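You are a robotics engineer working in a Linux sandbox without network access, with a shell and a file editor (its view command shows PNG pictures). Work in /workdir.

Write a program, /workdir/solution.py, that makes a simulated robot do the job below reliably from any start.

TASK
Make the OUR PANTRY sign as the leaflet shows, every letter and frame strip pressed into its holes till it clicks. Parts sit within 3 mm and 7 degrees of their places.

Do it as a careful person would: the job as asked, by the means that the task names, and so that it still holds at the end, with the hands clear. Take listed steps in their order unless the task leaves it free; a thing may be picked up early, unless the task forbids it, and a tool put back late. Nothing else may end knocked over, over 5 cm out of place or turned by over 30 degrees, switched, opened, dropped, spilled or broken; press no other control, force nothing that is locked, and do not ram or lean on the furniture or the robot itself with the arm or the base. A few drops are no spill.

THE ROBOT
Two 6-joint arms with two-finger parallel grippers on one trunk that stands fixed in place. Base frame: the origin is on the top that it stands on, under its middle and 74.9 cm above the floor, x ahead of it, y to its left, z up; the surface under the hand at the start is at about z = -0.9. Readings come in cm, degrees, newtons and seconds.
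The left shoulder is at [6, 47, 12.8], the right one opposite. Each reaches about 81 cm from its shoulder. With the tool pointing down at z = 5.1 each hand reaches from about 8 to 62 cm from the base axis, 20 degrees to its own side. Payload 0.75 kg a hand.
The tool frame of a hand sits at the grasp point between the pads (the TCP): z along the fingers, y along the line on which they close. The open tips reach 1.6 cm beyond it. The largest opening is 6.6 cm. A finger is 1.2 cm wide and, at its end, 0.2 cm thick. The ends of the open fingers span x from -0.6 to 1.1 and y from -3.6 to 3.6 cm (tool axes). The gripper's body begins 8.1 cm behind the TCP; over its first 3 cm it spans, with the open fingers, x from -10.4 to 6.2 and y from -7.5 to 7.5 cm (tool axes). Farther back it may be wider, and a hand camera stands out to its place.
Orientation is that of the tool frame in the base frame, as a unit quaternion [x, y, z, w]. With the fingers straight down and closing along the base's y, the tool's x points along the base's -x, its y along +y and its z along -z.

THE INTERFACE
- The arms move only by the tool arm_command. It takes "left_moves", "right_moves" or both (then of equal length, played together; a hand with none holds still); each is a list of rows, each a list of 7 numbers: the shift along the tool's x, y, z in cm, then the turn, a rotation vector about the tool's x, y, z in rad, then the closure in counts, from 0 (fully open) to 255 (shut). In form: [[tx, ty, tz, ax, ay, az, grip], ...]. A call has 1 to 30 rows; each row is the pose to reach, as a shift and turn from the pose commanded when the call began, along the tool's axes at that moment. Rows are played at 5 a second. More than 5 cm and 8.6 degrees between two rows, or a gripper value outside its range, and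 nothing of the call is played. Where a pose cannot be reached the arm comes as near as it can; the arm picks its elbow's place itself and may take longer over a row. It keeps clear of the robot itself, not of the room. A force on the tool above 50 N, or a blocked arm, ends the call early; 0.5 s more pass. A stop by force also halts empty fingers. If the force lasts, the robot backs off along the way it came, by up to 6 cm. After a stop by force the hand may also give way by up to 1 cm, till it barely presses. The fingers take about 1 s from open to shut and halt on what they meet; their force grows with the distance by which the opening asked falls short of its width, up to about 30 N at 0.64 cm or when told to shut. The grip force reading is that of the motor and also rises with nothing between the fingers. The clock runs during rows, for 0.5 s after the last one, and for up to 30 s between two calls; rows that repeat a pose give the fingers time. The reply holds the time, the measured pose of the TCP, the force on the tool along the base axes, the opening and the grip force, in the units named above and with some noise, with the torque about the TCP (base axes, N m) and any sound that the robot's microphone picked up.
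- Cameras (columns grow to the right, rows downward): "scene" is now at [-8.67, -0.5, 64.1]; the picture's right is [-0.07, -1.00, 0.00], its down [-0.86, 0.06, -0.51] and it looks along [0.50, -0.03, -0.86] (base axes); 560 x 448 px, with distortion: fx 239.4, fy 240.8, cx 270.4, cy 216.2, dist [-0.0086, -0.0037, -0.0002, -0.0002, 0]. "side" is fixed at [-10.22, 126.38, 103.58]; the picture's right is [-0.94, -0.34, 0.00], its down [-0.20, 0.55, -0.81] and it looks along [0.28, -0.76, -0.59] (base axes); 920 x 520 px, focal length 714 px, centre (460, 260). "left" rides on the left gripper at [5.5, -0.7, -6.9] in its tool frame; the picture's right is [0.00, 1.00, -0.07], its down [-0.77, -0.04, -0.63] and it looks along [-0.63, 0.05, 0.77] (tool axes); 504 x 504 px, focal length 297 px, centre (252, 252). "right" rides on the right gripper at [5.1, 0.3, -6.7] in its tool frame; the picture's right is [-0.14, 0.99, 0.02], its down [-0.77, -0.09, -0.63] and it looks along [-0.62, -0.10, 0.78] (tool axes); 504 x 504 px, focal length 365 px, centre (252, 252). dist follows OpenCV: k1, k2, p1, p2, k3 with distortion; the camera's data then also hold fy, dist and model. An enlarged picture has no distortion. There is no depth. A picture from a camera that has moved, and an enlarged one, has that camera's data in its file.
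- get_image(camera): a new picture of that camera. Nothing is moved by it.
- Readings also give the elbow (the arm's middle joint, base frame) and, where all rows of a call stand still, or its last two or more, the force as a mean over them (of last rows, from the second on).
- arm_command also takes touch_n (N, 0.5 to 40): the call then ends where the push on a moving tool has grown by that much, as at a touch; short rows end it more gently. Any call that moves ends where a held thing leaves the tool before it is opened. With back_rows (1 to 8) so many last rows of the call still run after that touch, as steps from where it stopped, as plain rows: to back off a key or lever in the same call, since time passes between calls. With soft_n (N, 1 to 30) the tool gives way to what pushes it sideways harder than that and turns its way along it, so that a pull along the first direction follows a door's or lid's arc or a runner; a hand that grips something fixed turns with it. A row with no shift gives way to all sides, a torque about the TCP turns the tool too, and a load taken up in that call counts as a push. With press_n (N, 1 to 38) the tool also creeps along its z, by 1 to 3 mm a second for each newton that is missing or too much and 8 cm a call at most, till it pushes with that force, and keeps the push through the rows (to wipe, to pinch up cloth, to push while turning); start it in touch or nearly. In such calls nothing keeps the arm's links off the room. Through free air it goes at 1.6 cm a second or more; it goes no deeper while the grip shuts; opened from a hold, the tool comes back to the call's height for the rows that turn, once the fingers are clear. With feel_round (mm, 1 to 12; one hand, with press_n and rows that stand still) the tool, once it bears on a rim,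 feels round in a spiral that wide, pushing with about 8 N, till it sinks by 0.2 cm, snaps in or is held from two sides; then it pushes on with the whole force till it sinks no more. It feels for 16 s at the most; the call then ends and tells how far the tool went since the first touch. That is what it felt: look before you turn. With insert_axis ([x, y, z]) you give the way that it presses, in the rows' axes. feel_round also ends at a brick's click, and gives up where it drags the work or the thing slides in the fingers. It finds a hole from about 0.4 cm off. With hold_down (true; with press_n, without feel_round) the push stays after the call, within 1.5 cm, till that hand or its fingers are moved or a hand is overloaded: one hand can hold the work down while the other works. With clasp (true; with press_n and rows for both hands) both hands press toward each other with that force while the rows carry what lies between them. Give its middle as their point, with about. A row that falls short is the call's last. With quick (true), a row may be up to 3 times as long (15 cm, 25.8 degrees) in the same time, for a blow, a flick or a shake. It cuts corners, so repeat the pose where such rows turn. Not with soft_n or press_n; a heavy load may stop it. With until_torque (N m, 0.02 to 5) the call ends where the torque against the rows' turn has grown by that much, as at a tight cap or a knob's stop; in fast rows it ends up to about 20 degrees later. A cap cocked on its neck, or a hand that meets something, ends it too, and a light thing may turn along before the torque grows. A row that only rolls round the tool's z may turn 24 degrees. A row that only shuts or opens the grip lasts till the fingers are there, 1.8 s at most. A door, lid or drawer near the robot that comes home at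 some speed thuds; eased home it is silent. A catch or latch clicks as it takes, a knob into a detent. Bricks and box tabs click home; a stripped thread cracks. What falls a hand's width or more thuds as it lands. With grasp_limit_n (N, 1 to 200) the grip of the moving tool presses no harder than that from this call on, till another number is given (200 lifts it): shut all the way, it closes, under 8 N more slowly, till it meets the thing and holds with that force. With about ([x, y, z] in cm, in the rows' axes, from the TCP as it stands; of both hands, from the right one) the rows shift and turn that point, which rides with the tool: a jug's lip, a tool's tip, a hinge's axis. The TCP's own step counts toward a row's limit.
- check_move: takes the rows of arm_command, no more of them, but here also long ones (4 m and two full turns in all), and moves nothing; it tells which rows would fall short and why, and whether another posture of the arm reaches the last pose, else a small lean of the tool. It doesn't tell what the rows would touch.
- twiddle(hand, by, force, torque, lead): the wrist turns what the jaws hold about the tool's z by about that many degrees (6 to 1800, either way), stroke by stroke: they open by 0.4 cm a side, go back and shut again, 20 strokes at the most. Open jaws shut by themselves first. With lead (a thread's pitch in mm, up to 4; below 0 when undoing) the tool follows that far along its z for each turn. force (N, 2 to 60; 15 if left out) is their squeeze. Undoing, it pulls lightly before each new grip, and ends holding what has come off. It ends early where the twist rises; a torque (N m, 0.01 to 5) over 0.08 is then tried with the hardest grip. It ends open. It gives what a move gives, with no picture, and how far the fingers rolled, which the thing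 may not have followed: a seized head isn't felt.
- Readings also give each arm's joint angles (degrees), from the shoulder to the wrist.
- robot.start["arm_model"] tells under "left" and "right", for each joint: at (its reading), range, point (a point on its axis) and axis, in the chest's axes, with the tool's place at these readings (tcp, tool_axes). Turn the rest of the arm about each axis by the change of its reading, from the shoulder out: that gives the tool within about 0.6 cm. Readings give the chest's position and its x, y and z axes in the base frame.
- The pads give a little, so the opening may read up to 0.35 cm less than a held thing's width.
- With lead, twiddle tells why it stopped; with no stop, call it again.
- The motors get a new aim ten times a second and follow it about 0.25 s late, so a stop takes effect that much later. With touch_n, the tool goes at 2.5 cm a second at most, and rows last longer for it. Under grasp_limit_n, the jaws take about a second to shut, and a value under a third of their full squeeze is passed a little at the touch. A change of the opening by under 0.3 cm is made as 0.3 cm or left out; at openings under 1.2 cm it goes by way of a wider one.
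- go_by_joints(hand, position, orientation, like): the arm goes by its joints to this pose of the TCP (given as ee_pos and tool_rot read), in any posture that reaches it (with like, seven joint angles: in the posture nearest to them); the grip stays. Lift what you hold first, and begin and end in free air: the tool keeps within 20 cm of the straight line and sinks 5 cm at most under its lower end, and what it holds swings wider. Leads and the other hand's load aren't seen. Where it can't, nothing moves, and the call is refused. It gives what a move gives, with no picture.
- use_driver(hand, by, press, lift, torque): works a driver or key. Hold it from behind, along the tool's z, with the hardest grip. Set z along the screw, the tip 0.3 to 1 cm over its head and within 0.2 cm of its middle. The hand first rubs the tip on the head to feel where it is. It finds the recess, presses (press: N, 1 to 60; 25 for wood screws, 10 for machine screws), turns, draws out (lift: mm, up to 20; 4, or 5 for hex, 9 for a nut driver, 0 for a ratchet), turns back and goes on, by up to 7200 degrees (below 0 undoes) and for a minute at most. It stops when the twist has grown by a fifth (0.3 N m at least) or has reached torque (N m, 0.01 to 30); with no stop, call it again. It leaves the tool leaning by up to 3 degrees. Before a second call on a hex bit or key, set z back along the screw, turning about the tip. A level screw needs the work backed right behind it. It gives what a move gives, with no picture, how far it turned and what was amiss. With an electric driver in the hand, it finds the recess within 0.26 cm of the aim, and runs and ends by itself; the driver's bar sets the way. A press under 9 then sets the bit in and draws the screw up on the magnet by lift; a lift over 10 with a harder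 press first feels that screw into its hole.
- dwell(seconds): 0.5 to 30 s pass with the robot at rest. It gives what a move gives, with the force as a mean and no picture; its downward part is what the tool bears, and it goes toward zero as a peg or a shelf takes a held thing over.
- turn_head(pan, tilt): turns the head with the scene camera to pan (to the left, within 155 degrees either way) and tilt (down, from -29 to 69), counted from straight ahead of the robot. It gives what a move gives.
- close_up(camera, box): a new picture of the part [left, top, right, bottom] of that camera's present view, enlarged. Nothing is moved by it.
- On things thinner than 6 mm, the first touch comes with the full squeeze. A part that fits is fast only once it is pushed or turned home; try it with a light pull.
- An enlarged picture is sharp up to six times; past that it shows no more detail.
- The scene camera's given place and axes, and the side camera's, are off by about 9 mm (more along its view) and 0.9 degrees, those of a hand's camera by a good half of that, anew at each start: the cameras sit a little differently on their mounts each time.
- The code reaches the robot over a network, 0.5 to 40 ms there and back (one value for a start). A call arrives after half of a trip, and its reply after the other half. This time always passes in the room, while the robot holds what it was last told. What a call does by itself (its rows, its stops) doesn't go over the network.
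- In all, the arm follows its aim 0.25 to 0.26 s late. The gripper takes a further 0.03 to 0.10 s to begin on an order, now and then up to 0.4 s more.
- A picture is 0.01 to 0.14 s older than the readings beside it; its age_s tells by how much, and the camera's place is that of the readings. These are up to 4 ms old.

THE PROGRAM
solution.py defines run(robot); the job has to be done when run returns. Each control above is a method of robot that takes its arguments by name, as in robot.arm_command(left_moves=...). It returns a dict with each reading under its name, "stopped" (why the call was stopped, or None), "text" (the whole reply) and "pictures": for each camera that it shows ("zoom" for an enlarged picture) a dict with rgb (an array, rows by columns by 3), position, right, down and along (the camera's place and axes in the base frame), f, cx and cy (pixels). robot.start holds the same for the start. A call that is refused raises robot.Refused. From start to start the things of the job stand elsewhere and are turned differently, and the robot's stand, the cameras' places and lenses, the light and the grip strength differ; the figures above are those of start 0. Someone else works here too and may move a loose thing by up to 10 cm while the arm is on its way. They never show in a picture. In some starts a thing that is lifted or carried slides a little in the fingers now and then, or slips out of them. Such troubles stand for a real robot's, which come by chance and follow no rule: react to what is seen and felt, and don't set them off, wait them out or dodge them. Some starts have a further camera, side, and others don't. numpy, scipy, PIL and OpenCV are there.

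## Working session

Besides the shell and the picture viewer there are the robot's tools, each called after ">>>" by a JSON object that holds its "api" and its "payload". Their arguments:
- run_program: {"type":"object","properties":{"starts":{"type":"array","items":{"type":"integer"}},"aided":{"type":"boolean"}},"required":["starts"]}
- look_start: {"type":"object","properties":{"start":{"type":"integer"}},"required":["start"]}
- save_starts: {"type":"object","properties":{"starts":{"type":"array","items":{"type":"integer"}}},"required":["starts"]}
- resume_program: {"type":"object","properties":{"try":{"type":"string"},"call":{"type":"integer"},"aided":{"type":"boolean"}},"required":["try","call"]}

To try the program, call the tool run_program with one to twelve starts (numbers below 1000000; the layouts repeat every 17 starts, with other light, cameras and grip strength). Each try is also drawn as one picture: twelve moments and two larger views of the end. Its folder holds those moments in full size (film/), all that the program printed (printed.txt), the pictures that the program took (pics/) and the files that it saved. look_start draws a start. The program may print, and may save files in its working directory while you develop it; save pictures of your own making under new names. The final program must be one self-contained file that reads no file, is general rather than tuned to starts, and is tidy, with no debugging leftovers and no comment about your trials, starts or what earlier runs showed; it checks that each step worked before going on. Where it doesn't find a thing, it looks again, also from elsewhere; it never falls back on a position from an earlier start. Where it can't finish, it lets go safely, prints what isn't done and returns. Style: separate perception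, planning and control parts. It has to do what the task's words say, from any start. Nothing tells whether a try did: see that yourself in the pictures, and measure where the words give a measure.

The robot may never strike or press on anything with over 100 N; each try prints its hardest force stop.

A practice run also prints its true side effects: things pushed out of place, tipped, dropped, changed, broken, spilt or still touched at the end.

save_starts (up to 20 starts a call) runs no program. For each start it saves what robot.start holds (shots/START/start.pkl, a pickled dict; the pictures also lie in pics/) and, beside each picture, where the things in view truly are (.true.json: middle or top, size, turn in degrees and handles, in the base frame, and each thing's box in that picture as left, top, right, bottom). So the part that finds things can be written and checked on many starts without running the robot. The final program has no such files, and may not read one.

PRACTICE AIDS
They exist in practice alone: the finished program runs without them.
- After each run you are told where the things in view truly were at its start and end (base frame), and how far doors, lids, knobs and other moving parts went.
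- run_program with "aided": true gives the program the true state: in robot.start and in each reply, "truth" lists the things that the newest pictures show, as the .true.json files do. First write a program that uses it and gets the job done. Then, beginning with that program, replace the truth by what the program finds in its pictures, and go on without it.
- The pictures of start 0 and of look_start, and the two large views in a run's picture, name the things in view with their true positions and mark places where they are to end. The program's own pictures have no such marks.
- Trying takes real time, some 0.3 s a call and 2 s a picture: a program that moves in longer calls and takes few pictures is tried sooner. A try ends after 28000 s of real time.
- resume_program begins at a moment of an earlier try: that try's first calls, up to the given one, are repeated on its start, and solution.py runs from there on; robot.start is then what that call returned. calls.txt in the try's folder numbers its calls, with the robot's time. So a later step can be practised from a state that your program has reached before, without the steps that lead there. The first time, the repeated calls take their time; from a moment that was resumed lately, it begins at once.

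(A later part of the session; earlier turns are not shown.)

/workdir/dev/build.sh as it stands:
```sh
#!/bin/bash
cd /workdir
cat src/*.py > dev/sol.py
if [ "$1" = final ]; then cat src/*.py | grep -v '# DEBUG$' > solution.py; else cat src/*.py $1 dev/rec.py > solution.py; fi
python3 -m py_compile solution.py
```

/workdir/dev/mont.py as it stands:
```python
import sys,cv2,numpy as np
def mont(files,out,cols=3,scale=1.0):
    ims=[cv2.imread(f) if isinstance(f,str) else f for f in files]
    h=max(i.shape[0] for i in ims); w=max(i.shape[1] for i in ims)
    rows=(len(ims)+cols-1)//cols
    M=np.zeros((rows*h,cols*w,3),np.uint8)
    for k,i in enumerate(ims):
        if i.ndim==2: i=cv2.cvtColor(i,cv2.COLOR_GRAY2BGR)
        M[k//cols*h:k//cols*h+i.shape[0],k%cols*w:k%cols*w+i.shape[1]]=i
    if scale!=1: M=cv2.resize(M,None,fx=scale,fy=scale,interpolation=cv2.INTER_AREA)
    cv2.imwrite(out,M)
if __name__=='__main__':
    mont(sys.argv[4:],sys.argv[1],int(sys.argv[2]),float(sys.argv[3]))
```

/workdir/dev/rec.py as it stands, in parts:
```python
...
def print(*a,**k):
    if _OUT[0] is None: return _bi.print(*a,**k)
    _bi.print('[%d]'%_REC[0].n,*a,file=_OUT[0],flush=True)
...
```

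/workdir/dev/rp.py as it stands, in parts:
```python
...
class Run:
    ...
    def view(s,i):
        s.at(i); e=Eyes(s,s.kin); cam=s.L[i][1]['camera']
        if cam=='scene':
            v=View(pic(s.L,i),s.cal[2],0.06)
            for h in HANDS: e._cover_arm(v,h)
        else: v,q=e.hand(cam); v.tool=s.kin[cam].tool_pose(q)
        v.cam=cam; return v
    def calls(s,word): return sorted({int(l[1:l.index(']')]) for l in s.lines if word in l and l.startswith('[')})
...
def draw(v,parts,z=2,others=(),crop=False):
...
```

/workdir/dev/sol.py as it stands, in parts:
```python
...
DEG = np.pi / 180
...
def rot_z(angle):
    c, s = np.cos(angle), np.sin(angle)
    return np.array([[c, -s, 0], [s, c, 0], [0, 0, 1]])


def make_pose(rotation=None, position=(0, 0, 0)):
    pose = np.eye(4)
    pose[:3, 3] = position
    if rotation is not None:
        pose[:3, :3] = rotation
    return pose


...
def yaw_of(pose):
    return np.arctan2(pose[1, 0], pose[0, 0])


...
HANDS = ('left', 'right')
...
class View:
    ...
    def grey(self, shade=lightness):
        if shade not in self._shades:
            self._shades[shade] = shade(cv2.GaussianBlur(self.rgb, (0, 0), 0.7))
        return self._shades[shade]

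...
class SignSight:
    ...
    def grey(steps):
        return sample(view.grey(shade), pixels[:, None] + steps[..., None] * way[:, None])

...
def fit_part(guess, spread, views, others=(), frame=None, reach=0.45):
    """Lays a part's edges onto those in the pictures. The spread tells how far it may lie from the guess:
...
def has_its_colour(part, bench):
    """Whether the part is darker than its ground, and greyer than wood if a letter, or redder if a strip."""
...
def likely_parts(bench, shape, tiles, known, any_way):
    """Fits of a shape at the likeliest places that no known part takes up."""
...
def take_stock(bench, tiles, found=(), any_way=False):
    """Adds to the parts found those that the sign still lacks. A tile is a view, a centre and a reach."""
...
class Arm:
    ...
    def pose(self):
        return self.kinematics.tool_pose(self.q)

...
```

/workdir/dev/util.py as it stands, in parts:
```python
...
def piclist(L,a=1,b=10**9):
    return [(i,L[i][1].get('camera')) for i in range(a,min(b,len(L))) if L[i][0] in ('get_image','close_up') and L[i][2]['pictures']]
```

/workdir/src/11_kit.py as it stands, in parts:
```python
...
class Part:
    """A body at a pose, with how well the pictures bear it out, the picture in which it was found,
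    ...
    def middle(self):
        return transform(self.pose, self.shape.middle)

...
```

```bash
cd /workdir && cat src/60_job.py
```

```text
# ======================================================================================
# The job
# ======================================================================================

HEAD_POSES = ((0, 57), (20, 57), (-20, 57), (0, 45), (0, 68))
PARKING = np.array([26.0, 58.0, 22.0])
ATTEMPTS = 6


@dataclass
class Grip:
    """A part in a hand: the load has its pose in the tool frame, and the origin is where it was taken from."""
    arm: Arm
    hold: Hold
    load: Part
    origin: np.ndarray

    @property
    def part(self):
        return Part(self.load.shape, self.arm.pose @ self.load.pose)

    @property
    def firm(self):
        return -0.45 < self.arm.gap - self.hold.width < 0.2


class Job:
    def __init__(self, robot):
        self.link = Link(robot)
        self.kinematics = {hand: Kinematics(robot.start, hand) for hand in HANDS}
        self.arms = {hand: Arm(self.link, self.kinematics[hand]) for hand in HANDS}
        self.eyes = Eyes(self.link, self.kinematics)
        self.bench = self.planner = self.grip = None
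        self.surveyed = False

    def run(self):
        going = self.persist(self.set_up)
        for _ in range(2):
            while going and self.bench.open_slots:
                going = self.persist(self.install, self.bench.open_slots[0])
            going = going and self.persist(self.check_sign)
            if not going or not self.bench.open_slots:
                break
        self.persist(self.clear_hands)
        left = self.bench.open_slots if self.bench else SLOTS
        print('Not done: ' + ', '.join(slot[0] for slot in left) if left else 'The sign is complete.')

    def persist(self, step, *arguments):
        """Tries a step again after each setback, a few times, and tells whether it worked."""
        for attempt in range(ATTEMPTS):
            try:
                if attempt:
                    self.recover()
                step(*arguments)
                return True
            except Setback as setback:
                print(f'Setback: {setback}')
        return False

    def recover(self):
        """Gets the hands into free air, and takes nothing on the table for known."""
        self.surveyed = False
        if self.grip and not self.grip.firm:
            self.grip = None
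        for arm in sorted(self.arms.values(), key=self.carries):
            if not self.carries(arm) and arm.opening < arm.gap + 0.3 < FULL_GAP:
                arm.set_opening(arm.gap + 0.7)
            if self.bench and not self.parked(arm):
                self.lift(arm, max(self.bench.holder_top + HOVER + 2.5 - arm.pose[2, 3], 0.5))

    def carries(self, arm):
        return self.grip is not None and self.grip.arm is arm

    # ----- moving about -----

    @staticmethod
    def parking(arm):
        return arm.kinematics.inverse(make_pose(DOWN, PARKING * (1, arm.kinematics.side, 1)))

    def parked(self, arm):
        return abs(arm.aim - self.parking(arm)).max() < 5 * DEG

    def park(self, *hands):
        for arm in map(self.arms.get, hands):
            if not self.parked(arm):
                self.move(arm, self.parking(arm))

    def move(self, arm, q):
        if not arm.tracked:
            arm.jump(arm.aim)
        load = self.grip.load if self.carries(arm) else None
        arm.travel(self.planner.path(arm.hand, arm.aim, q, load), speed=14 if load else 20)
        if load and not self.grip.firm:
            raise Setback(f'the {load.shape.kind} has slipped')

    @staticmethod
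    def lift(arm, height):
        arm.glide(shifted(arm.kinematics.tool_pose(arm.aim), UP * height), speed=5, free=False)

    def clear_hands(self):
        """Lays down what is still held, and takes both hands away from the work."""
        if self.grip:
            self.set_down(self.grip.origin)
        if self.planner:
            self.park(*HANDS)

    # ----- getting to know the place -----

    def set_up(self):
        """Finds the sign and the leaflet, then uses the sign's holes to measure the errors of arms and cameras."""
        for arm in self.arms.values():
            arm.jump(self.parking(arm))
        sight = self.first_sight()
        arms = [self.sight_from_postures(arm) for arm in self.arms.values()]
        pose, scale, camera, misfit = calibrate(self.bench.sign.pose, self.eyes.overview.stated, [sight], arms)
        print('CAL', pose[:3, 3], yaw_of(pose) / DEG, scale * 33.6, misfit, [len(a[1]) for a in arms])  # DEBUG
        if misfit > 2:
            raise Setback('the views of the sign do not agree')
        self.eyes.overview.pose = camera
        self.map_bench(pose, scale)
        dump('cal', (pose, scale, camera, self.kinematics, self.bench.leaflet.pose))  # DEBUG

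    def first_sight(self):
        height = SIGN_SIZE[2] - 0.6
        for pan, tilt in HEAD_POSES:
            self.eyes.turn_head(pan, tilt)
            for x, y in ((33, -3), (33, 14), (33, -20), (22, -3)):
                view = self.eyes.scene(np.array([x, y, height]), 52)
                sight = sight_sign(view, height, 1.0, least=20)
                if sight:
                    scale = (view.eye[2] - height) / sight.camera[2, 3]
                    pose = view.pose @ inv(make_pose(sight.camera[:3, :3], sight.camera[:3, 3] * scale))
                    pose = make_pose(rot_z(yaw_of(pose)), at_height(pose[:3, 3], height))
                    self.eyes.overview.pose = pose @ make_pose(sight.camera[:3, :3], sight.camera[:3, 3] * scale)
                    self.map_bench(pose, scale)
                    return sight
        raise Setback('the sign is not in sight')

    def map_bench(self, sign_pose, scale):
        bench = Bench(sign_pose, scale)
        for x, y in ((52, 0), (52, 15), (52, -15)):
            bench.leaflet = find_leaflet(self.eyes.scene(np.array([x, y, 0]), 75), bench.sign, bench.table)
            print('leaflet', bench.leaflet.score, bench.leaflet.middle, yaw_of(bench.leaflet.pose) / DEG)  # DEBUG
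            if bench.leaflet.score > 0.5:
                self.bench, self.planner = bench, Planner(bench, self.kinematics)
                return
        raise Setback('the leaflet is not in sight')

    def sight_from_postures(self, arm):
        kinematics, views, sights = arm.kinematics, [], []
        camera = View(self.link.robot.start['pictures'][arm.hand], kinematics.mount)
        for hull in finger_hulls(FULL_GAP, 0.2):
            camera.cover(hull)
        arm.opening = FULL_GAP
        for posture in self.planner.calibration_postures(arm.hand, camera, 9):
            self.move(arm, posture)
            view, q = self.eyes.hand(arm.hand)
            views.append(view)
            sights.append((q, sight_sign(view, self.bench.sign.pose[2, 3], self.bench.scale)))
        self.park(arm.hand)
        sights = [(q, sight) for q, sight in sights if sight]
        if len(sights) < 6:
            raise Setback(f'the {arm.hand} camera saw too little of the sign')
        return kinematics, sights, find_finger_ends(views, FULL_GAP, kinematics.stated_mount)

    def find_sign(self):
        """Looks for the sign anew, with the arms out of the way."""
        self.park(*HANDS)
        sign = self.bench.sign
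        for width, turn in ((56, 40), (80, 180)):
            view = self.eyes.scene(sign.middle, width)
            seen = find_body(view, sign.shape, sign.pose, width / 4, turn)
            print('sign', seen.score, difference(seen.pose, sign.pose))  # DEBUG
            if seen.score > 0.7:
                sign.pose = seen.pose
                return view
        raise Setback('the sign is not in sight')

    def survey(self):
        """Finds the sign and the loose parts: from the head, and what is still lacking then from the hands."""
        bench = self.bench
        middle = self.find_sign()
        left, right = (self.eyes.scene(np.array([32, y, bench.table]), 54) for y in (30, -30))
        tiles = [(view, (x, y), 12) for x in (20, 43) for view, y in
                 ((left, 41), (left, 19), (middle, 0), (right, -19), (right, -41))]
        bench.loose = take_stock(bench, tiles)
        bench.loose = take_stock(bench, tiles, bench.loose, any_way=True)
        for x, y in grid((32, 16, 46), (0, 20, -20, 38, -38)):
            if any(part.shape.kind == bench.open_slots[0][0] for part in bench.loose):
                break
            views = self.look_from(np.array([x, y, bench.table]), [UP], 30)
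            bench.loose = take_stock(bench, [(view, (x, y), 12) for view in views], bench.loose, any_way=True)
        bench.holder_marks += [replace(part) for part in bench.loose]
        self.surveyed = True
        print('stock', ' '.join(f'{p.shape.kind[0]}{p.middle[:2].round(1)}{p.score:.2f}' for p in bench.loose))  # DEBUG

    def look_from(self, point, directions, distance):
        """Pictures of a point from these directions, taken with the nearer hand."""
        arm = self.arms[HANDS[int(point[1] < 0)]]
        self.park(other_hand(arm.hand))
        arm.opening, views = FULL_GAP, []
        for direction in directions:
            q = self.planner.viewpoint(arm.hand, point, direction, distance)
            if q is not None:
                self.move(arm, q)
                views.append(self.eyes.hand(arm.hand)[0])
                views[-1].slack = 0.08
        return views

    def check_sign(self):
        """Looks whether every part is in its place, and opens the slots of those that are not."""
        self.find_sign()
        view, seated = self.eyes.scene(self.bench.sign.middle, 44), self.bench.seated
        for slot, part in zip(list(self.bench.sign.shape.seated), seated):
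            print('check', slot[0], support(part, [view], seated))  # DEBUG
            if support(part, [view], seated) < 0.55:
                del self.bench.sign.shape.seated[slot]
                self.surveyed = False

    # ----- one part -----

    def install(self, slot):
        print('=====', slot, self.link.readings['t'])  # DEBUG
        for _ in range(5):
            route = self.planner.route(self.grip.part, slot, self.grip.hold) if self.grip else self.pick_up(slot)
            if route is None:
                self.set_down(self.grip.origin)
            elif route.action == 'set down':
                self.set_down(route.target)
            elif route.action == 'hand over':
                self.hand_over(route.target, route.next_hold)
            elif self.insert(route.target):
                return self.bench.seat(slot)
        raise Setback(f'the {slot[0]} does not get to its place')

    def inspect(self, part, views):
        seen = pose_from_sides(part, views, self.bench)
        if seen.score < 0.55:
            raise Setback(f'the {part.shape.kind} is not where it was')
        part.pose, part.inspected = seen.pose, True

    def approach(self, slot):
        """Brings a hand over the part for a slot, and measures the part with that hand's camera."""
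        if not self.surveyed:
            self.survey()
        for part in self.bench.loose:
            if part.shape.kind == slot[0] and not part.shape.is_letter and not part.inspected:
                across = np.cross(UP, part.pose[:3, 0])
                self.inspect(part, self.look_from(part.middle, [unit(UP + across * way) for way in (0.5, -0.5)], 22))
        for _ in range(3):
            part, route = self.planner.choose(slot)
            print('route', route.action, route.hold.hand, round(route.cost, 1), route.hold.width, route.hold.tool[:3, 2])  # DEBUG
            arm, planned = self.arms[route.hold.hand], part.pose
            self.park(other_hand(arm.hand))
            arm.opening = FULL_GAP
            self.move(arm, arm.joints_for(shifted(part.pose @ route.hold.tool, UP * (HOVER + 0.8))))
            view, _ = self.eyes.hand(arm.hand)
            if not part.inspected:
                self.inspect(part, [view])
            others = [other for other in self.bench.loose + self.bench.seated if other is not part]
            seen = fit_part(part, (0.3, 0.3, 0.02, 0.1, 0.1, 2), [view], others)
            print('   hover', round(seen.score, 2), difference(seen.pose, part.pose) * [1, 1, 1, 57, 57, 57])  # DEBUG
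            if seen.score < 0.55:
                raise Setback(f'the {part.shape.kind} is not where it was')
            part.pose, change = seen.pose, difference(seen.pose, planned)
            if norm(change[:3]) < 0.6 and norm(change[3:]) < 8 * DEG:
                return part, route, self.planner.finger_play(route.hold, part, others)
        raise Setback(f'the {slot[0]} does not look the same twice')

    def pick_up(self, slot):
        part, route, play = self.approach(slot)
        hold, arm = route.hold, self.arms[route.hold.hand]
        self.grip = self.take_hold(part, hold, max(play, 0.2), UP)
        self.bench.loose.remove(part)
        self.lift(arm, max(self.bench.holder_top - part.pose[2, 3], 0) + HOVER)
        if not self.grip.firm:
            raise Setback(f'the {part.shape.kind} did not come along')
        return route

    def take_hold(self, part, hold, play, axis):
        """Brings the fingers round a part along an axis and shuts them. A hold that fails is shunned after."""
        arm, tool = self.arms[hold.hand], part.pose @ hold.tool
        arm.opening = min(hold.width + 2 * play, FULL_GAP)
        ends = on_fingers(FINGER_END, arm.opening)
        arm.home_in(shifted(tool, axis * 1.7), ends, play / 2, axis)
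        for back in (0.5, 0.15, 0, 0, 0):
            arm.glide(shifted(tool, axis * back), speed=4, free=False)
            miss = arm.miss(tool, ends).mean(axis=0)
            if miss @ axis > back + 0.4:
                hold.cost += 1.5
                arm.glide(shifted(tool, axis * 3), free=False)
                raise Setback(f'the fingers met something on their way to the {part.shape.kind}')
            if norm(miss) < 0.13:
                break
        arm.set_opening(0)
        grip = Grip(arm, hold, Part(part.shape, between_fingers(inv(arm.pose) @ part.pose, hold)), part.pose)
        print('   grasp', miss, arm.miss(tool, ends).mean(axis=0), play, arm.gap - hold.width, arm.force)  # DEBUG
        if not grip.firm:
            hold.cost += 1.5
            arm.set_opening(max(hold.width, arm.gap) + 2 * play)
            arm.glide(shifted(tool, axis * 3), free=False)
            raise Setback(f'the fingers did not get the {part.shape.kind}')
        return grip

    def measure_load(self, q, views):
        grip = self.grip
        load = pose_in_hand(grip.load, grip.hold, grip.arm.kinematics.tool_pose(q), views)
        print('   load', round(load.score, 2), to_vector(inv(grip.load.pose) @ load.pose) * [1, 1, 1, 57, 57, 57])  # DEBUG
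        if load.score > 0.4:
            grip.load = load

    def carry_over(self, pose, height):
        arm = self.grip.arm
        self.park(other_hand(arm.hand))
        self.move(arm, arm.joints_for(shifted(pose @ inv(self.grip.load.pose), UP * height)))

    def let_go(self, others, height):
        """Opens the fingers as far as the neighbours allow, and lifts the hand."""
        grip, part = self.grip, self.grip.part
        grip.arm.set_opening(grip.hold.width + 2 * max(self.planner.finger_play(grip.hold, part, others), 0.25))
        self.grip = None
        self.lift(grip.arm, height)

    def set_down(self, pose):
        arm, shape = self.grip.arm, self.grip.load.shape
        height = max(self.bench.holder_top - pose[2, 3], 0) + HOVER
        self.carry_over(pose, height)
        view, q = self.eyes.hand(arm.hand)
        self.measure_load(q, [view])
        tool = pose @ inv(self.grip.load.pose)
        arm.home_in(shifted(tool, UP), [FINGER_END], 0.12)
        for above in (0.6, 0.25, 0):
            arm.glide(shifted(tool, UP * above), speed=3, free=False)
            if arm.miss(tool, FINGER_END)[2] > above + 0.3:
                break
        part = self.grip.part
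        self.let_go(self.bench.loose + self.bench.seated, height)
        self.bench.loose.append(Part(shape, part.pose))

    def hand_over(self, pose, hold):
        """Holds the part out in the air, and has the other hand take it."""
        giver, taker = self.grip.arm, self.arms[hold.hand]
        self.carry_over(pose, 0)
        tool = self.grip.part.pose @ hold.tool
        taker.opening = FULL_GAP
        self.move(taker, taker.joints_for(self.stand_off(taker, tool)))
        taker.glide(shifted(tool, -4.5 * tool[:3, 2]))
        views = [self.eyes.hand(taker.hand)[0], self.eyes.hand(giver.hand)[0]]
        views[1].slack = 0.1
        part = best_fit([self.grip.part], (0.2, 0.4, 0.4, 4, 4, 4), views, frame=self.grip.part.pose, reach=0.7)
        print('   offered', round(part.score, 2), to_vector(inv(self.grip.part.pose) @ part.pose) * [1, 1, 1, 57, 57, 57])  # DEBUG
        try:
            grip = self.take_hold(part, hold, 0.8, -(part.pose @ hold.tool)[:3, 2])
            giver.set_opening(self.grip.hold.width + 1.6)
            self.grip = replace(grip, origin=self.grip.origin)
        finally:
            empty = taker if self.carries(giver) else giver
            tool = empty.pose
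            empty.glide(shifted(tool, -4 * tool[:3, 2]), free=False)
            empty.glide(self.stand_off(empty, tool), speed=14)

    @staticmethod
    def stand_off(arm, tool):
        """A pose drawn back from a handover, toward the arm's own side."""
        return shifted(tool, -5 * tool[:3, 2] + (0, 12 * arm.kinematics.side, 0))

    def sight_seat(self, place):
        """Measures the sign and the held part. Gives the part's seat (a pose on the sign) where the arm has to
        put it, or None if the sign is not where it was."""
        sign, held = self.bench.sign, self.grip.part
        view, q = self.eyes.hand(self.grip.arm.hand)
        scene = self.eyes.scene((sign.middle + held.middle) / 2, 42)
        true = fit_part(sign, (1, 1, 0.01, 0.01, 0.01, 3), [scene], [held], reach=0.7)
        seen = fit_part(true, (0.3, 0.3, 0.05, 0.1, 0.1, 1), [view], [held])
        print('   sign', round(true.score, 2), difference(true.pose, sign.pose) * [1, 1, 1, 57, 57, 57], round(seen.score, 2), difference(seen.pose @ place, true.pose @ place) * [1, 1, 1, 57, 57, 57])  # DEBUG
        if min(true.score, seen.score) < 0.6:
            return None
        sign.pose = true.pose
        scene.pose = seen.pose @ inv(true.pose) @ scene.pose
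        self.measure_load(q, [view] if held.shape.is_letter else [view, scene])
        return seen.pose @ place

    def insert(self, goal):
        """Puts the held part into its holes and presses it home. False if the sign has moved meanwhile."""
        arm, shape = self.grip.arm, self.grip.load.shape
        place = inv(self.bench.sign.pose) @ goal
        twist = 0.2 / norm(shape.pegs[0])
        for nudges in ([(0, 0, 0)] * 2, [(0, 0, 0), (0.2, 0, 0), (-0.2, 0, 0)],
                       [(0, 0.2, 0), (0, -0.2, 0), (0, 0, twist), (0, 0, -twist)]):
            self.carry_over(self.bench.sign.pose @ place, HOVER)
            seat = self.sight_seat(place)
            if seat is None:
                self.find_sign()
                return False
            clicks = self.link.clicks
            if lower_pegs(arm, seat, self.grip.load, nudges):
                self.press_home(seat, clicks)
                return True
            self.lift(arm, HOVER - 1.5)
        raise Setback(f'the pegs of the {shape.kind} do not find their holes')

    def press_home(self, seat, clicks):
        """Presses the part till it clicks: as it is held, and if that is not enough, with the finger ends."""
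        arm, hold, shape = self.grip.arm, self.grip.hold, self.grip.load.shape
        centre = shape.pegs.mean(axis=0)
        if self.link.clicks == clicks:
            arm.press(transform(arm.pose, FINGER_END), limit=30, slide=0.25)
        self.let_go(self.bench.seated, HOVER)
        for point in (centre, *shape.pegs, centre):
            if self.link.clicks > clicks:
                return
            site, arm.opening = press_site(shape, hold.tool[:3, :3], point)
            tool = seat @ site
            if arm.kinematics.joints_for(shifted(tool, UP * HOVER)) is None:
                continue
            arm.glide(shifted(tool, UP * 1.5), speed=4)
            arm.home_in(shifted(tool, UP * 0.5), [FINGER_END], 0.15)
            arm.glide(shifted(tool, UP * -0.1), speed=2, free=False)
            arm.press(transform(tool, FINGER_END), limit=44, slide=0.8)
            self.lift(arm, HOVER - 1)
        if self.link.clicks == clicks:
            raise Setback(f'the {shape.kind} does not click')


def run(robot):
    Job(robot).run()
```

```bash
cd /workdir && cat dev/rec.py dev/util.py dev/rp.py dev/o6.py dev/t8.py dev/lg.sh dev/ed.py dev/mkcal.py dev/t5.py; ls runs
```

```text
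# ---- development recorder ----
import pickle as _pk, builtins as _bi, traceback as _tb
class _Rec:
    def __init__(s, robot):
        s._r=robot; s.start=robot.start; s.Refused=robot.Refused; s.n=0; s.log=[('start',{},s._strip(robot.start))]
    def _strip(s,r):
        d={k:v for k,v in r.items() if k!='pictures'}
        d['pictures']={c:{k:v for k,v in p.items() if k!='rgb'} for c,p in r.get('pictures',{}).items()}
        return d
    def __getattr__(s,name):
        f=getattr(s._r,name)
        def g(**kw):
            try: r=f(**kw)
            except s.Refused as e:
                s.n+=1; s.log.append((name,kw,{'refused':str(e),'pictures':{}})); print('REFUSED',name,e); raise
            s.n+=1; s.log.append((name,kw,s._strip(r)))
            return r
        return g
_REC=[None]; _OUT=[None]
def print(*a,**k):
    if _OUT[0] is None: return _bi.print(*a,**k)
    _bi.print('[%d]'%_REC[0].n,*a,file=_OUT[0],flush=True)
_run=run
def run(robot):
    np.set_printoptions(precision=2,suppress=True,linewidth=200)
    _REC[0]=rec=_Rec(robot); _OUT[0]=open('log.txt','w')
    try: _run(rec)
    except Exception:
        print(_tb.format_exc()); _bi.print(_tb.format_exc()[-600:])
    finally: _pk.dump(rec.log,open('log.pkl','wb'))
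def dump(name,x):
    if name=='cal': x=(*x[:3],{h:np.r_[k.offsets,k.give,to_vector(inv(k.stated_mount)@k.mount)] for h,k in x[3].items()},x[4])
    _pk.dump(x,open(name+'.pkl','wb'))
import pickle,glob,cv2,numpy as np,sys,os
np.set_printoptions(precision=3,suppress=True,linewidth=200)
def rundir(n):
    n=str(n)
    if '_' in n:
        a,b=n.split('_'); return '/workdir/runs/%03d_start%s'%(int(a),b.replace('start',''))
    return glob.glob('/workdir/runs/%03d_*'%int(n))[0]
def load(n,images=False):
    """returns log with rgb restored"""
    d=rundir(n); L=pickle.load(open(d+'/log.pkl','rb'))
    files=sorted(glob.glob(d+'/pics/*.png'),key=lambda f:int(os.path.basename(f).split('_')[0]))
    first=[f for f in files if os.path.basename(f).startswith('000_')]; files=[f for f in files if f not in first]
    need=sum(len(r['pictures']) for _,_,r in L[1:]); files=files[len(files)-need:] if len(files)>=need else files+['']*(need-len(files))
    k=0
    for i,(name,kw,r) in enumerate(L):
        for c,p in r['pictures'].items():
            if i==0: f=d+'/pics/000_%s.png'%c
            else: f=files[k]; k+=1
            p['file']=f; p['call']=i; p['camera']=kw.get('camera',c)
            if images and os.path.exists(f): p['rgb']=cv2.imread(f)[:,:,::-1].copy()
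    return L
def pic(L,i):
    p=list(L[i][2]['pictures'].values())[0]
    if 'rgb' not in p: p['rgb']=cv2.imread(p['file'])[:,:,::-1].copy()
    return p
def piclist(L,a=1,b=10**9):
    return [(i,L[i][1].get('camera')) for i in range(a,min(b,len(L))) if L[i][0] in ('get_image','close_up') and L[i][2]['pictures']]
import sys; sys.path.insert(0,'/workdir/dev')
from util import *
from sol import *
import sol
from mont import mont
class Run:
    def __init__(s,name):
        s.name=name; s.L=load(name); s.cal=c=pickle.load(open(rundir(name)+'/cal.pkl','rb'))
        s.kin={h:Kinematics(s.L[0][2],h) for h in HANDS}
        for h in HANDS: s.kin[h].set_errors(c[3][h])
        s.bench=Bench(c[0],c[1]); s.scale=c[1]
        try: s.bench.leaflet=Part(Leaflet(*c[5:]),c[4])
        except TypeError: s.bench.leaflet=Part(Leaflet(LEAFLET_WIDTH/2),c[4])
        s.lines=open(rundir(name)+'/log.txt').read().split('\n')
    def call(s,*a,**k): pic(s.L,s.i); return s.L[s.i][2]
    def at(s,i):
        s.i=i; s.readings=next(s.L[k][2] for k in range(i,-1,-1) if 'left_ee_pos' in s.L[k][2])
    def view(s,i):
        s.at(i); e=Eyes(s,s.kin); cam=s.L[i][1]['camera']
        if cam=='scene':
            v=View(pic(s.L,i),s.cal[2],0.06)
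            for h in HANDS: e._cover_arm(v,h)
        else: v,q=e.hand(cam); v.tool=s.kin[cam].tool_pose(q)
        v.cam=cam; return v
    def calls(s,word): return sorted({int(l[1:l.index(']')]) for l in s.lines if word in l and l.startswith('[')})
    def truth(s,i,word=''):
        return [t for t in s.L[i][2].get('truth',[]) if word in t['name']]
def draw(v,parts,z=2,others=(),crop=False):
    im=cv2.resize(np.uint8(v.rgb[:,:,::-1]),None,fx=z,fy=z,interpolation=cv2.INTER_CUBIC)
    cs,_=cv2.findContours(cv2.resize(v.covered,None,fx=z,fy=z),cv2.RETR_LIST,cv2.CHAIN_APPROX_SIMPLE); cv2.drawContours(im,cs,-1,(255,100,0),1)
    U=[]
    for p in parts:
        e=shown_edges(v,p,others); U.append(v.project(e.points))
        for uv,o in zip(U[-1],e.outline): cv2.circle(im,tuple(np.int32(((uv+.5)*z-.5)*16)),12,(0,255,0) if o else (0,0,255),-1,cv2.LINE_AA,4)
    if crop:
        U=np.vstack(U)*z; c=(U.min(0)+U.max(0))/2; h=(U.max(0)-U.min(0)).max()*.6
        im=cv2.warpAffine(im,np.array([[crop/2/h,0,crop/2-c[0]*crop/2/h],[0,crop/2/h,crop/2-c[1]*crop/2/h]]),(crop,crop),flags=cv2.INTER_AREA)
    return im
from rp import *
import time
np.set_printoptions(precision=2)
for n in sys.argv[1:]:
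    R=Run(n); b=R.bench; i=R.calls('stock')[0]; i=[j for j,c in piclist(R.L,1,i+1) if c=='scene'][-1]; middle,left,right=[R.view(j) for j in (i-2,i-1,i)]; t0=time.time()
    tiles = [(view, (x, y), 12) for x in (20, 43) for view, y in ((left, 41), (left, 19), (middle, 0), (right, -19), (right, -41))]
    F=take_stock(b,tiles); k=len(F); F=take_stock(b,tiles,F,True); out=[]
    for j,p in enumerate(F):
        kk=p.shape.kind.lower(); T=[t for t in R.L[0][2]['truth'] if t['name'].startswith(kk[:5] if len(kk)>1 else kk+'-')]
        t=min(T,key=lambda t:norm(p.middle[:2]-t['centre'][:2])); d=norm(p.middle[:2]-t['centre'][:2]); dy=abs((yaw_of(p.pose)/DEG-t['yaw']+90*('short' in kk)+90)%(360//len(p.shape.symmetries))-90)
        out.append('%s%s%.2f%s'%('*'*(j>=k),p.shape.kind[0],p.score,'' if d<1 and dy<6 else '(!%.1f %d)'%(d,dy)))
    print(n,len(F),' '.join(out),'%.0fs'%(time.time()-t0),'L',np.min([p.colour[2] for p in F if p.shape.is_letter]),'S',np.min([p.colour[1] for p in F if not p.shape.is_letter]),'g',np.max([p.colour[0] for p in F]))
import sys,json,time; sys.path.insert(0,'dev')
from t4 import *
LF={0:(66,-1,-93),4:(58,0,-90),10:(61,2,-90),12:(62,2,-90),15:(62,2,-90)}
def bench_of(s):
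    st=pickle.load(open(f'shots/{s}/start.pkl','rb')); T={}
    for f in glob.glob(f'shots/{s}/pics/*.true.json'):
        d=json.load(open(f)); d=d if isinstance(d,list) else d['things']
        for t in d:
            if 'centre' in t: T[t['name'],tuple(t['centre'])]=t
    T=list(T.values()); sg=[t for t in T if t['name']=='sign board'][0]; sc=sg['size'][0]/33.6
    b=Bench(make_pose(rot_z(sg['yaw']*DEG),at_height(sg['centre'],sg['foot_top_z'][1])),sc)
    lf=[(*t['centre'][:2],t['yaw']) for t in T if 'leaflet' in t['name']] or [LF[s]]; x,y,yaw=lf[0]
    b.leaflet=Part(Leaflet(),make_pose(rot_z((yaw+90)*DEG),(x,y,b.table))@make_pose(position=(-9.65,0,0)))
    for t in T:
        if 'shaped' in t['name']: sh=b.shapes[t['name'][0].upper()]; R=rot_z(t['yaw']*DEG)
        elif 'strip' in t['name']: sh=b.shapes[t['name'].replace('frame ','')]; R=rot_z((t['yaw']+90*('short' in t['name']))*DEG)@rot_x(90*DEG*(t['tilt']>80))
        else: continue
        b.loose.append(Part(sh,make_pose(R,t['centre'])@make_pose(position=-UP*(sh.height-sh.peg_length)/2)))
    return b,Planner(b,{h:Kinematics(st,h) for h in HANDS})
def lean(h): return round(np.arccos(abs(h.tool[1:3,2]).max().clip(0,1) if 0 else abs(h.tool[2,2]).clip(0,1))/DEG)
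if __name__=='__main__':
  for s in map(int,sys.argv[1:]):
    t=time.time(); b,P=bench_of(s); out=[]
    for slot in SLOTS:
        R=[(P.route(p,slot),p) for p in b.loose if p.shape.kind==slot[0]]; R=[x for x in R if x[0]]
        if not R: out.append(slot[0][0]+':NONE')
        else:
            r,p=min(R,key=lambda x:x[0].cost); b.loose.remove(p); k=P.kinematics[r.hold.hand]
            q0,q1=[k.joints_for(shifted(x@r.hold.tool,UP*HOVER)) for x in (p.pose,r.target)]
            try: P.path(r.hold.hand,q0,q1,Part(p.shape,inv(r.hold.tool))); e=''
            except Setback: e='!PATH'
            room=P.arm_room(r.hold.hand,k.joints_for(r.target@r.hold.tool),r.hold.width+1)
            out.append(f"{slot[0][0]}:{r.hold.hand[0]}{lean(r.hold)}{'' if r.action=='insert' else r.action[0].upper()}/{r.cost:.0f}{e}"+(f'(room {room:.1f})' if room<1.5 else ''))
        b.seat(slot)
    print(s,' '.join(out),round(time.time()-t))
#!/bin/bash
# lg.sh run_folder from to [pattern]
awk -F'[][]' -v a=$2 -v b=$3 '($2+0>=a&&$2+0<=b)' /workdir/runs/$1/log.txt | grep -- "${4:-.}" | sed 's/np.float[0-9]*//g; s/  */ /g' | cut -c1-${W:-130}
def sub(f,a,b,n=1):
    f='/workdir/src/'+f+'.py'; s=open(f).read(); assert a in s,(f,a); open(f,'w').write(s.replace(a,b) if n==0 else s.replace(a,b,n))
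def cut(f,a,b,new):
    f='/workdir/src/'+f+'.py'; s=open(f).read(); i=s.index(a); j=s.index(b,i) if b else len(s); open(f,'w').write(s[:i]+new+s[j:])
import sys,pickle,numpy as np
sys.path.insert(0,'dev'); from util import rundir,load
c=pickle.load(open(rundir(sys.argv[1])+'/cal.pkl','rb')); s=load(sys.argv[1])[0][2]
print('CAL=',repr((c[0].tolist(),float(c[1]),c[2].tolist(),{h:v.tolist() for h,v in c[3].items()},c[4].tolist())))
S={k:s[k] for k in ('arm_model','chest position','left_ee_pos','right_ee_pos')}
S['pictures']={h:{k:np.array(s['pictures'][h][k]).tolist() for k in ('position','right','down','along')} for h in ('left','right')}
print('START0=',repr(S))
print('''
def resumed(robot):
    robot.start['pictures']=START0['pictures']; job=Job(robot)
    for h,k in job.kinematics.items(): k.__init__(START0,h); k.set_errors(np.array(CAL[3][h])); job.arms[h]._lose_track()
    job.bench=Bench(np.array(CAL[0]),CAL[1]); job.bench.leaflet=Part(Leaflet(),np.array(CAL[4])); job.planner=Planner(job.bench,job.kinematics)
    p=robot.get_image(camera='scene')['pictures']['scene']; job.eyes.overview=View(p,np.array(CAL[2]))
    return job
''')
import sys; sys.path.insert(0,'dev')
from util import *
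from mont import mont
L=load(sys.argv[1],False)
calls=[]
for a in sys.argv[4:]:
    if '-' in a: calls+=[i for i,c in piclist(L,*map(int,a.split('-')))]
    else: calls.append(int(a))
print([(i,L[i][1].get('camera')) for i in calls])
mont([pic(L,int(i))['rgb'][:,:,::-1] for i in calls],'dev/a.jpg',int(sys.argv[2]),float(sys.argv[3]))
002_start9
003_start9
004_start9
005_start14
005_start5
006_start5
007_start8
008_start8
009_start3
010_start0
010_start16
010_start2
010_start6
010_start7
010_start8
011_start2
012_start2
013_start2
014_start2
015_start2
```

```bash
cd /workdir && dev/build.sh && cat > dev/p1.py <<'EOF'
from rp import *
ims=[]
for n in ('10_6','10_16'):
    R=Run(n); i=R.calls('stock')[0]; i=[j for j,c in piclist(R.L,1,i+1) if c=='scene'][-1]
    for j in (i-1,i-2,i): ims.append(np.uint8(R.view(j).rgb[:,:,::-1]))
    print(ims[-1].shape)
    for t in R.L[0][2]['truth']:
        if 'long' in t['name'] or t['name'].startswith('y-') or 'holder' in t['name'] or 'tray' in t['name']: print(t['name'],t.get('centre'),t.get('size'),t.get('yaw'),t.get('tilt'),t.get('foot_top_z'))
mont(ims,'dev/a.jpg',3,0.9)
EOF
python3 dev/p1.py
```

```text
(445, 560, 3)
y-shaped letter [42.3, 21.0, 1.0] [3.9, 4.4, 2.1] -79.0 0 [-0.1, 2.0]
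long frame strip [29.1, -27.1, 1.1] [31.8, 1.5, 2.5] -176.0 9 [-0.9, 3.2]
long frame strip [34.5, -39.0, 1.2] [31.8, 1.5, 2.5] 168.0 0 [-0.1, 2.4]
(445, 560, 3)
y-shaped letter [44.0, 15.3, 0.3] [4.4, 5.0, 2.4] -89.0 14 [-1.6, 2.2]
long frame strip [41.7, -27.8, 1.3] [36.1, 1.7, 2.8] -178.0 0 [-0.1, 2.7]
long frame strip [42.0, -36.9, 1.3] [36.1, 1.7, 2.8] -178.0 0 [-0.1, 2.7]
```

View /workdir/dev/a.jpg

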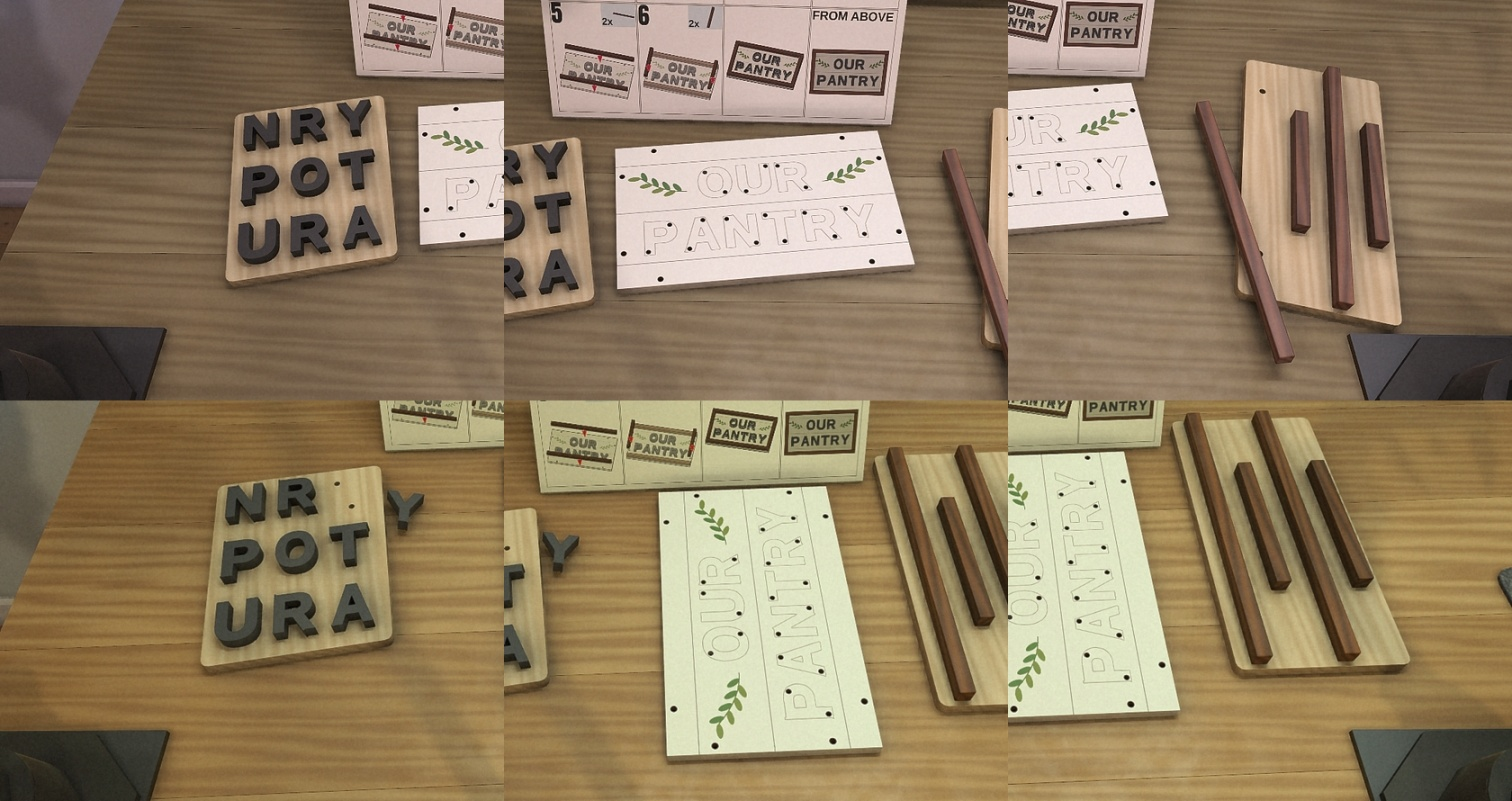

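```bash
cd /workdir && cat > dev/p2.py <<'EOF'
from rp import *
R=Run('10_6'); b=R.bench; i=R.calls('stock')[0]; i=[j for j,c in piclist(R.L,1,i+1) if c=='scene'][-1]; middle,left,right=[R.view(j) for j in (i-2,i-1,i)]
tiles = [(view, (x, y), 12) for x in (20, 43) for view, y in ((right, -19),)]
sh=b.shapes['long strip']
for aw in (False,True):
    C=likely_parts(b,sh,tiles,[],aw)
    for p in sorted(C,key=lambda p:-p.score)[:6]: print(aw,p.middle,yaw_of(p.pose)/DEG,p.pose[2,:3],round(p.score,2),has_its_colour(p,b),p.colour)
g=Part(sh,make_pose(rot_z(4*DEG),(29.1,-27.1,b.holder_top)),0,right)
p=fit_part(g,(1,1,.3,5,5,8),[right]); print(p.middle,p.pose[2,:3],p.score,has_its_colour(p,b),p.colour)
cv2.imwrite('dev/a.jpg',draw(right,[p],3,crop=900))
EOF
python3 dev/p2.py
```

```text
False [ 28.828 -27.07    1.442] 4.149715161037212 [-0.043 -0.047  0.998] 0.8 False [0.82 1.11 1.01]
False [ 46.985 -15.107   1.531] 88.5417719028824 [-0.01  -0.002  1.   ] 0.45 True [0.66 1.06 0.85]
False [ 27.281 -25.591   1.54 ] 5.281108181589331 [-0.001  0.003  1.   ] 0.42 False [0.77 0.98 0.94]
False [ 26.698 -10.407   1.535] 96.0195185592957 [-0.001 -0.002  1.   ] 0.42 False [0.82 1.01 1.01]
False [ 26.857 -11.902   1.535] 96.07926031206 [0. 0. 1.] 0.4 True [0.77 1.05 0.99]
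False [ 40.237 -24.394   1.53 ] 5.154951389603861 [-0.005  0.002  1.   ] 0.38 False [0.92 0.98 0.98]
True [ 27.02  -25.58    1.575] 3.557148236264007 [-0.065  0.047  0.997] 0.45 False [0.77 0.99 0.93]
True [ 27.414 -25.681   1.473] 6.337993554018667 [ 0.039 -0.141  0.989] 0.45 False [0.74 0.98 0.96]
True [ 27.263 -25.559   1.564] 5.176870582277715 [-0.004  0.035  0.999] 0.42 False [0.77 0.98 0.94]
True [ 27.142 -26.071   1.537] 3.1549049894452335 [-0.046 -0.335  0.941] 0.42 True [0.58 1.05 0.87]
True [ 28.575 -25.415   1.579] 5.606190270220891 [0.011 0.102 0.995] 0.37 False [0.76 0.98 0.93]
True [ 28.769 -25.826   1.445] -0.35794317652904417 [-0.041 -0.205  0.978] 0.36 False [0.8  1.   0.99]
[ 28.797 -27.05    1.495] [-0.046 -0.122  0.992] 0.7866384778012684 True [0.78 1.15 0.95]
```

```bash
cd /workdir && cat > dev/p3.py <<'EOF'
from rp import *
for n in '9_3 10_0 10_2 10_6 10_7 10_8 10_16'.split():
    R=Run(n); b=R.bench; i=R.calls('stock')[0]; i=[j for j,c in piclist(R.L,1,i+1) if c=='scene'][-1]; v=R.view(i-1)
    hs=[R.view([j for j,c in piclist(R.L) if c==h][0]) for h in HANDS]
    print(n,[[round(float(1.48*np.median(abs(w.grey(s)[:,2:]-w.grey(s)[:,:-2]))),1) for s in (lightness,warmth,greenness,paleness)] for w in [v]+hs])
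R=Run('10_16'); b=R.bench; i=R.calls('stock')[0]; i=[j for j,c in piclist(R.L,1,i+1) if c=='scene'][-1]; middle,left,right=[R.view(j) for j in (i-2,i-1,i)]
tiles = [(view, (x, y), 12) for x in (20, 43) for view, y in ((left, 41), (left, 19), (middle, 0), (right, -19), (right, -41))]
F=take_stock(b,tiles)
C=sorted(likely_parts(b,b.shapes['Y'],tiles,F,True),key=lambda p:-p.score)
ims=[]
for p in C:
    ok=has_its_colour(p,b); 
    if p.middle[0]<30 and len(ims)<4 or p is C[0]: ims.append(draw(p.view,[p],6,crop=300)); print(p.middle,p.pose[2,:3],round(p.score,2),ok,p.colour)
mont(ims,'dev/a.jpg',4,1)
EOF
python3 dev/p3.py | grep -v spare
```

```text
9_3 [[1.5, 1.5, 1.5, 1.0], [2.0, 2.0, 2.1, 1.1], [1.5, 1.4, 1.6, 0.8]]
10_0 [[1.1, 1.2, 1.2, 1.0], [2.5, 2.5, 2.6, 1.7], [1.2, 1.2, 1.4, 1.3]]
10_2 [[1.8, 1.7, 2.0, 1.2], [1.5, 1.5, 1.6, 1.0], [1.6, 1.5, 1.7, 1.1]]
10_6 [[1.8, 1.8, 1.9, 1.8], [2.1, 2.2, 2.3, 1.4], [1.5, 1.5, 1.6, 1.0]]
10_7 [[0.9, 1.0, 0.9, 0.9], [1.0, 1.0, 1.1, 0.8], [1.3, 1.2, 1.4, 1.0]]
10_8 [[1.4, 1.5, 1.5, 1.4], [2.2, 2.2, 2.4, 1.8], [1.4, 1.4, 1.5, 1.1]]
10_16 [[2.1, 2.1, 2.2, 2.0], [1.5, 1.5, 1.6, 1.1], [2.6, 2.6, 2.8, 2.6]]
[44.084 15.283  0.336] [ 0.204 -0.094 -0.975] 0.9 False [0.81 0.84 1.55]
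[ 14.94  -38.294   1.669] [ 0.008 -0.925  0.381] 0.71 True [0.76 0.77 1.75]
[15.103 48.829  1.684] [ 0.007 -0.926  0.378] 0.65 True [0.61 0.75 1.88]
[ 14.903 -48.23    1.684] [ 0.007 -0.926  0.376] 0.64 True [0.58 0.79 1.81]
```

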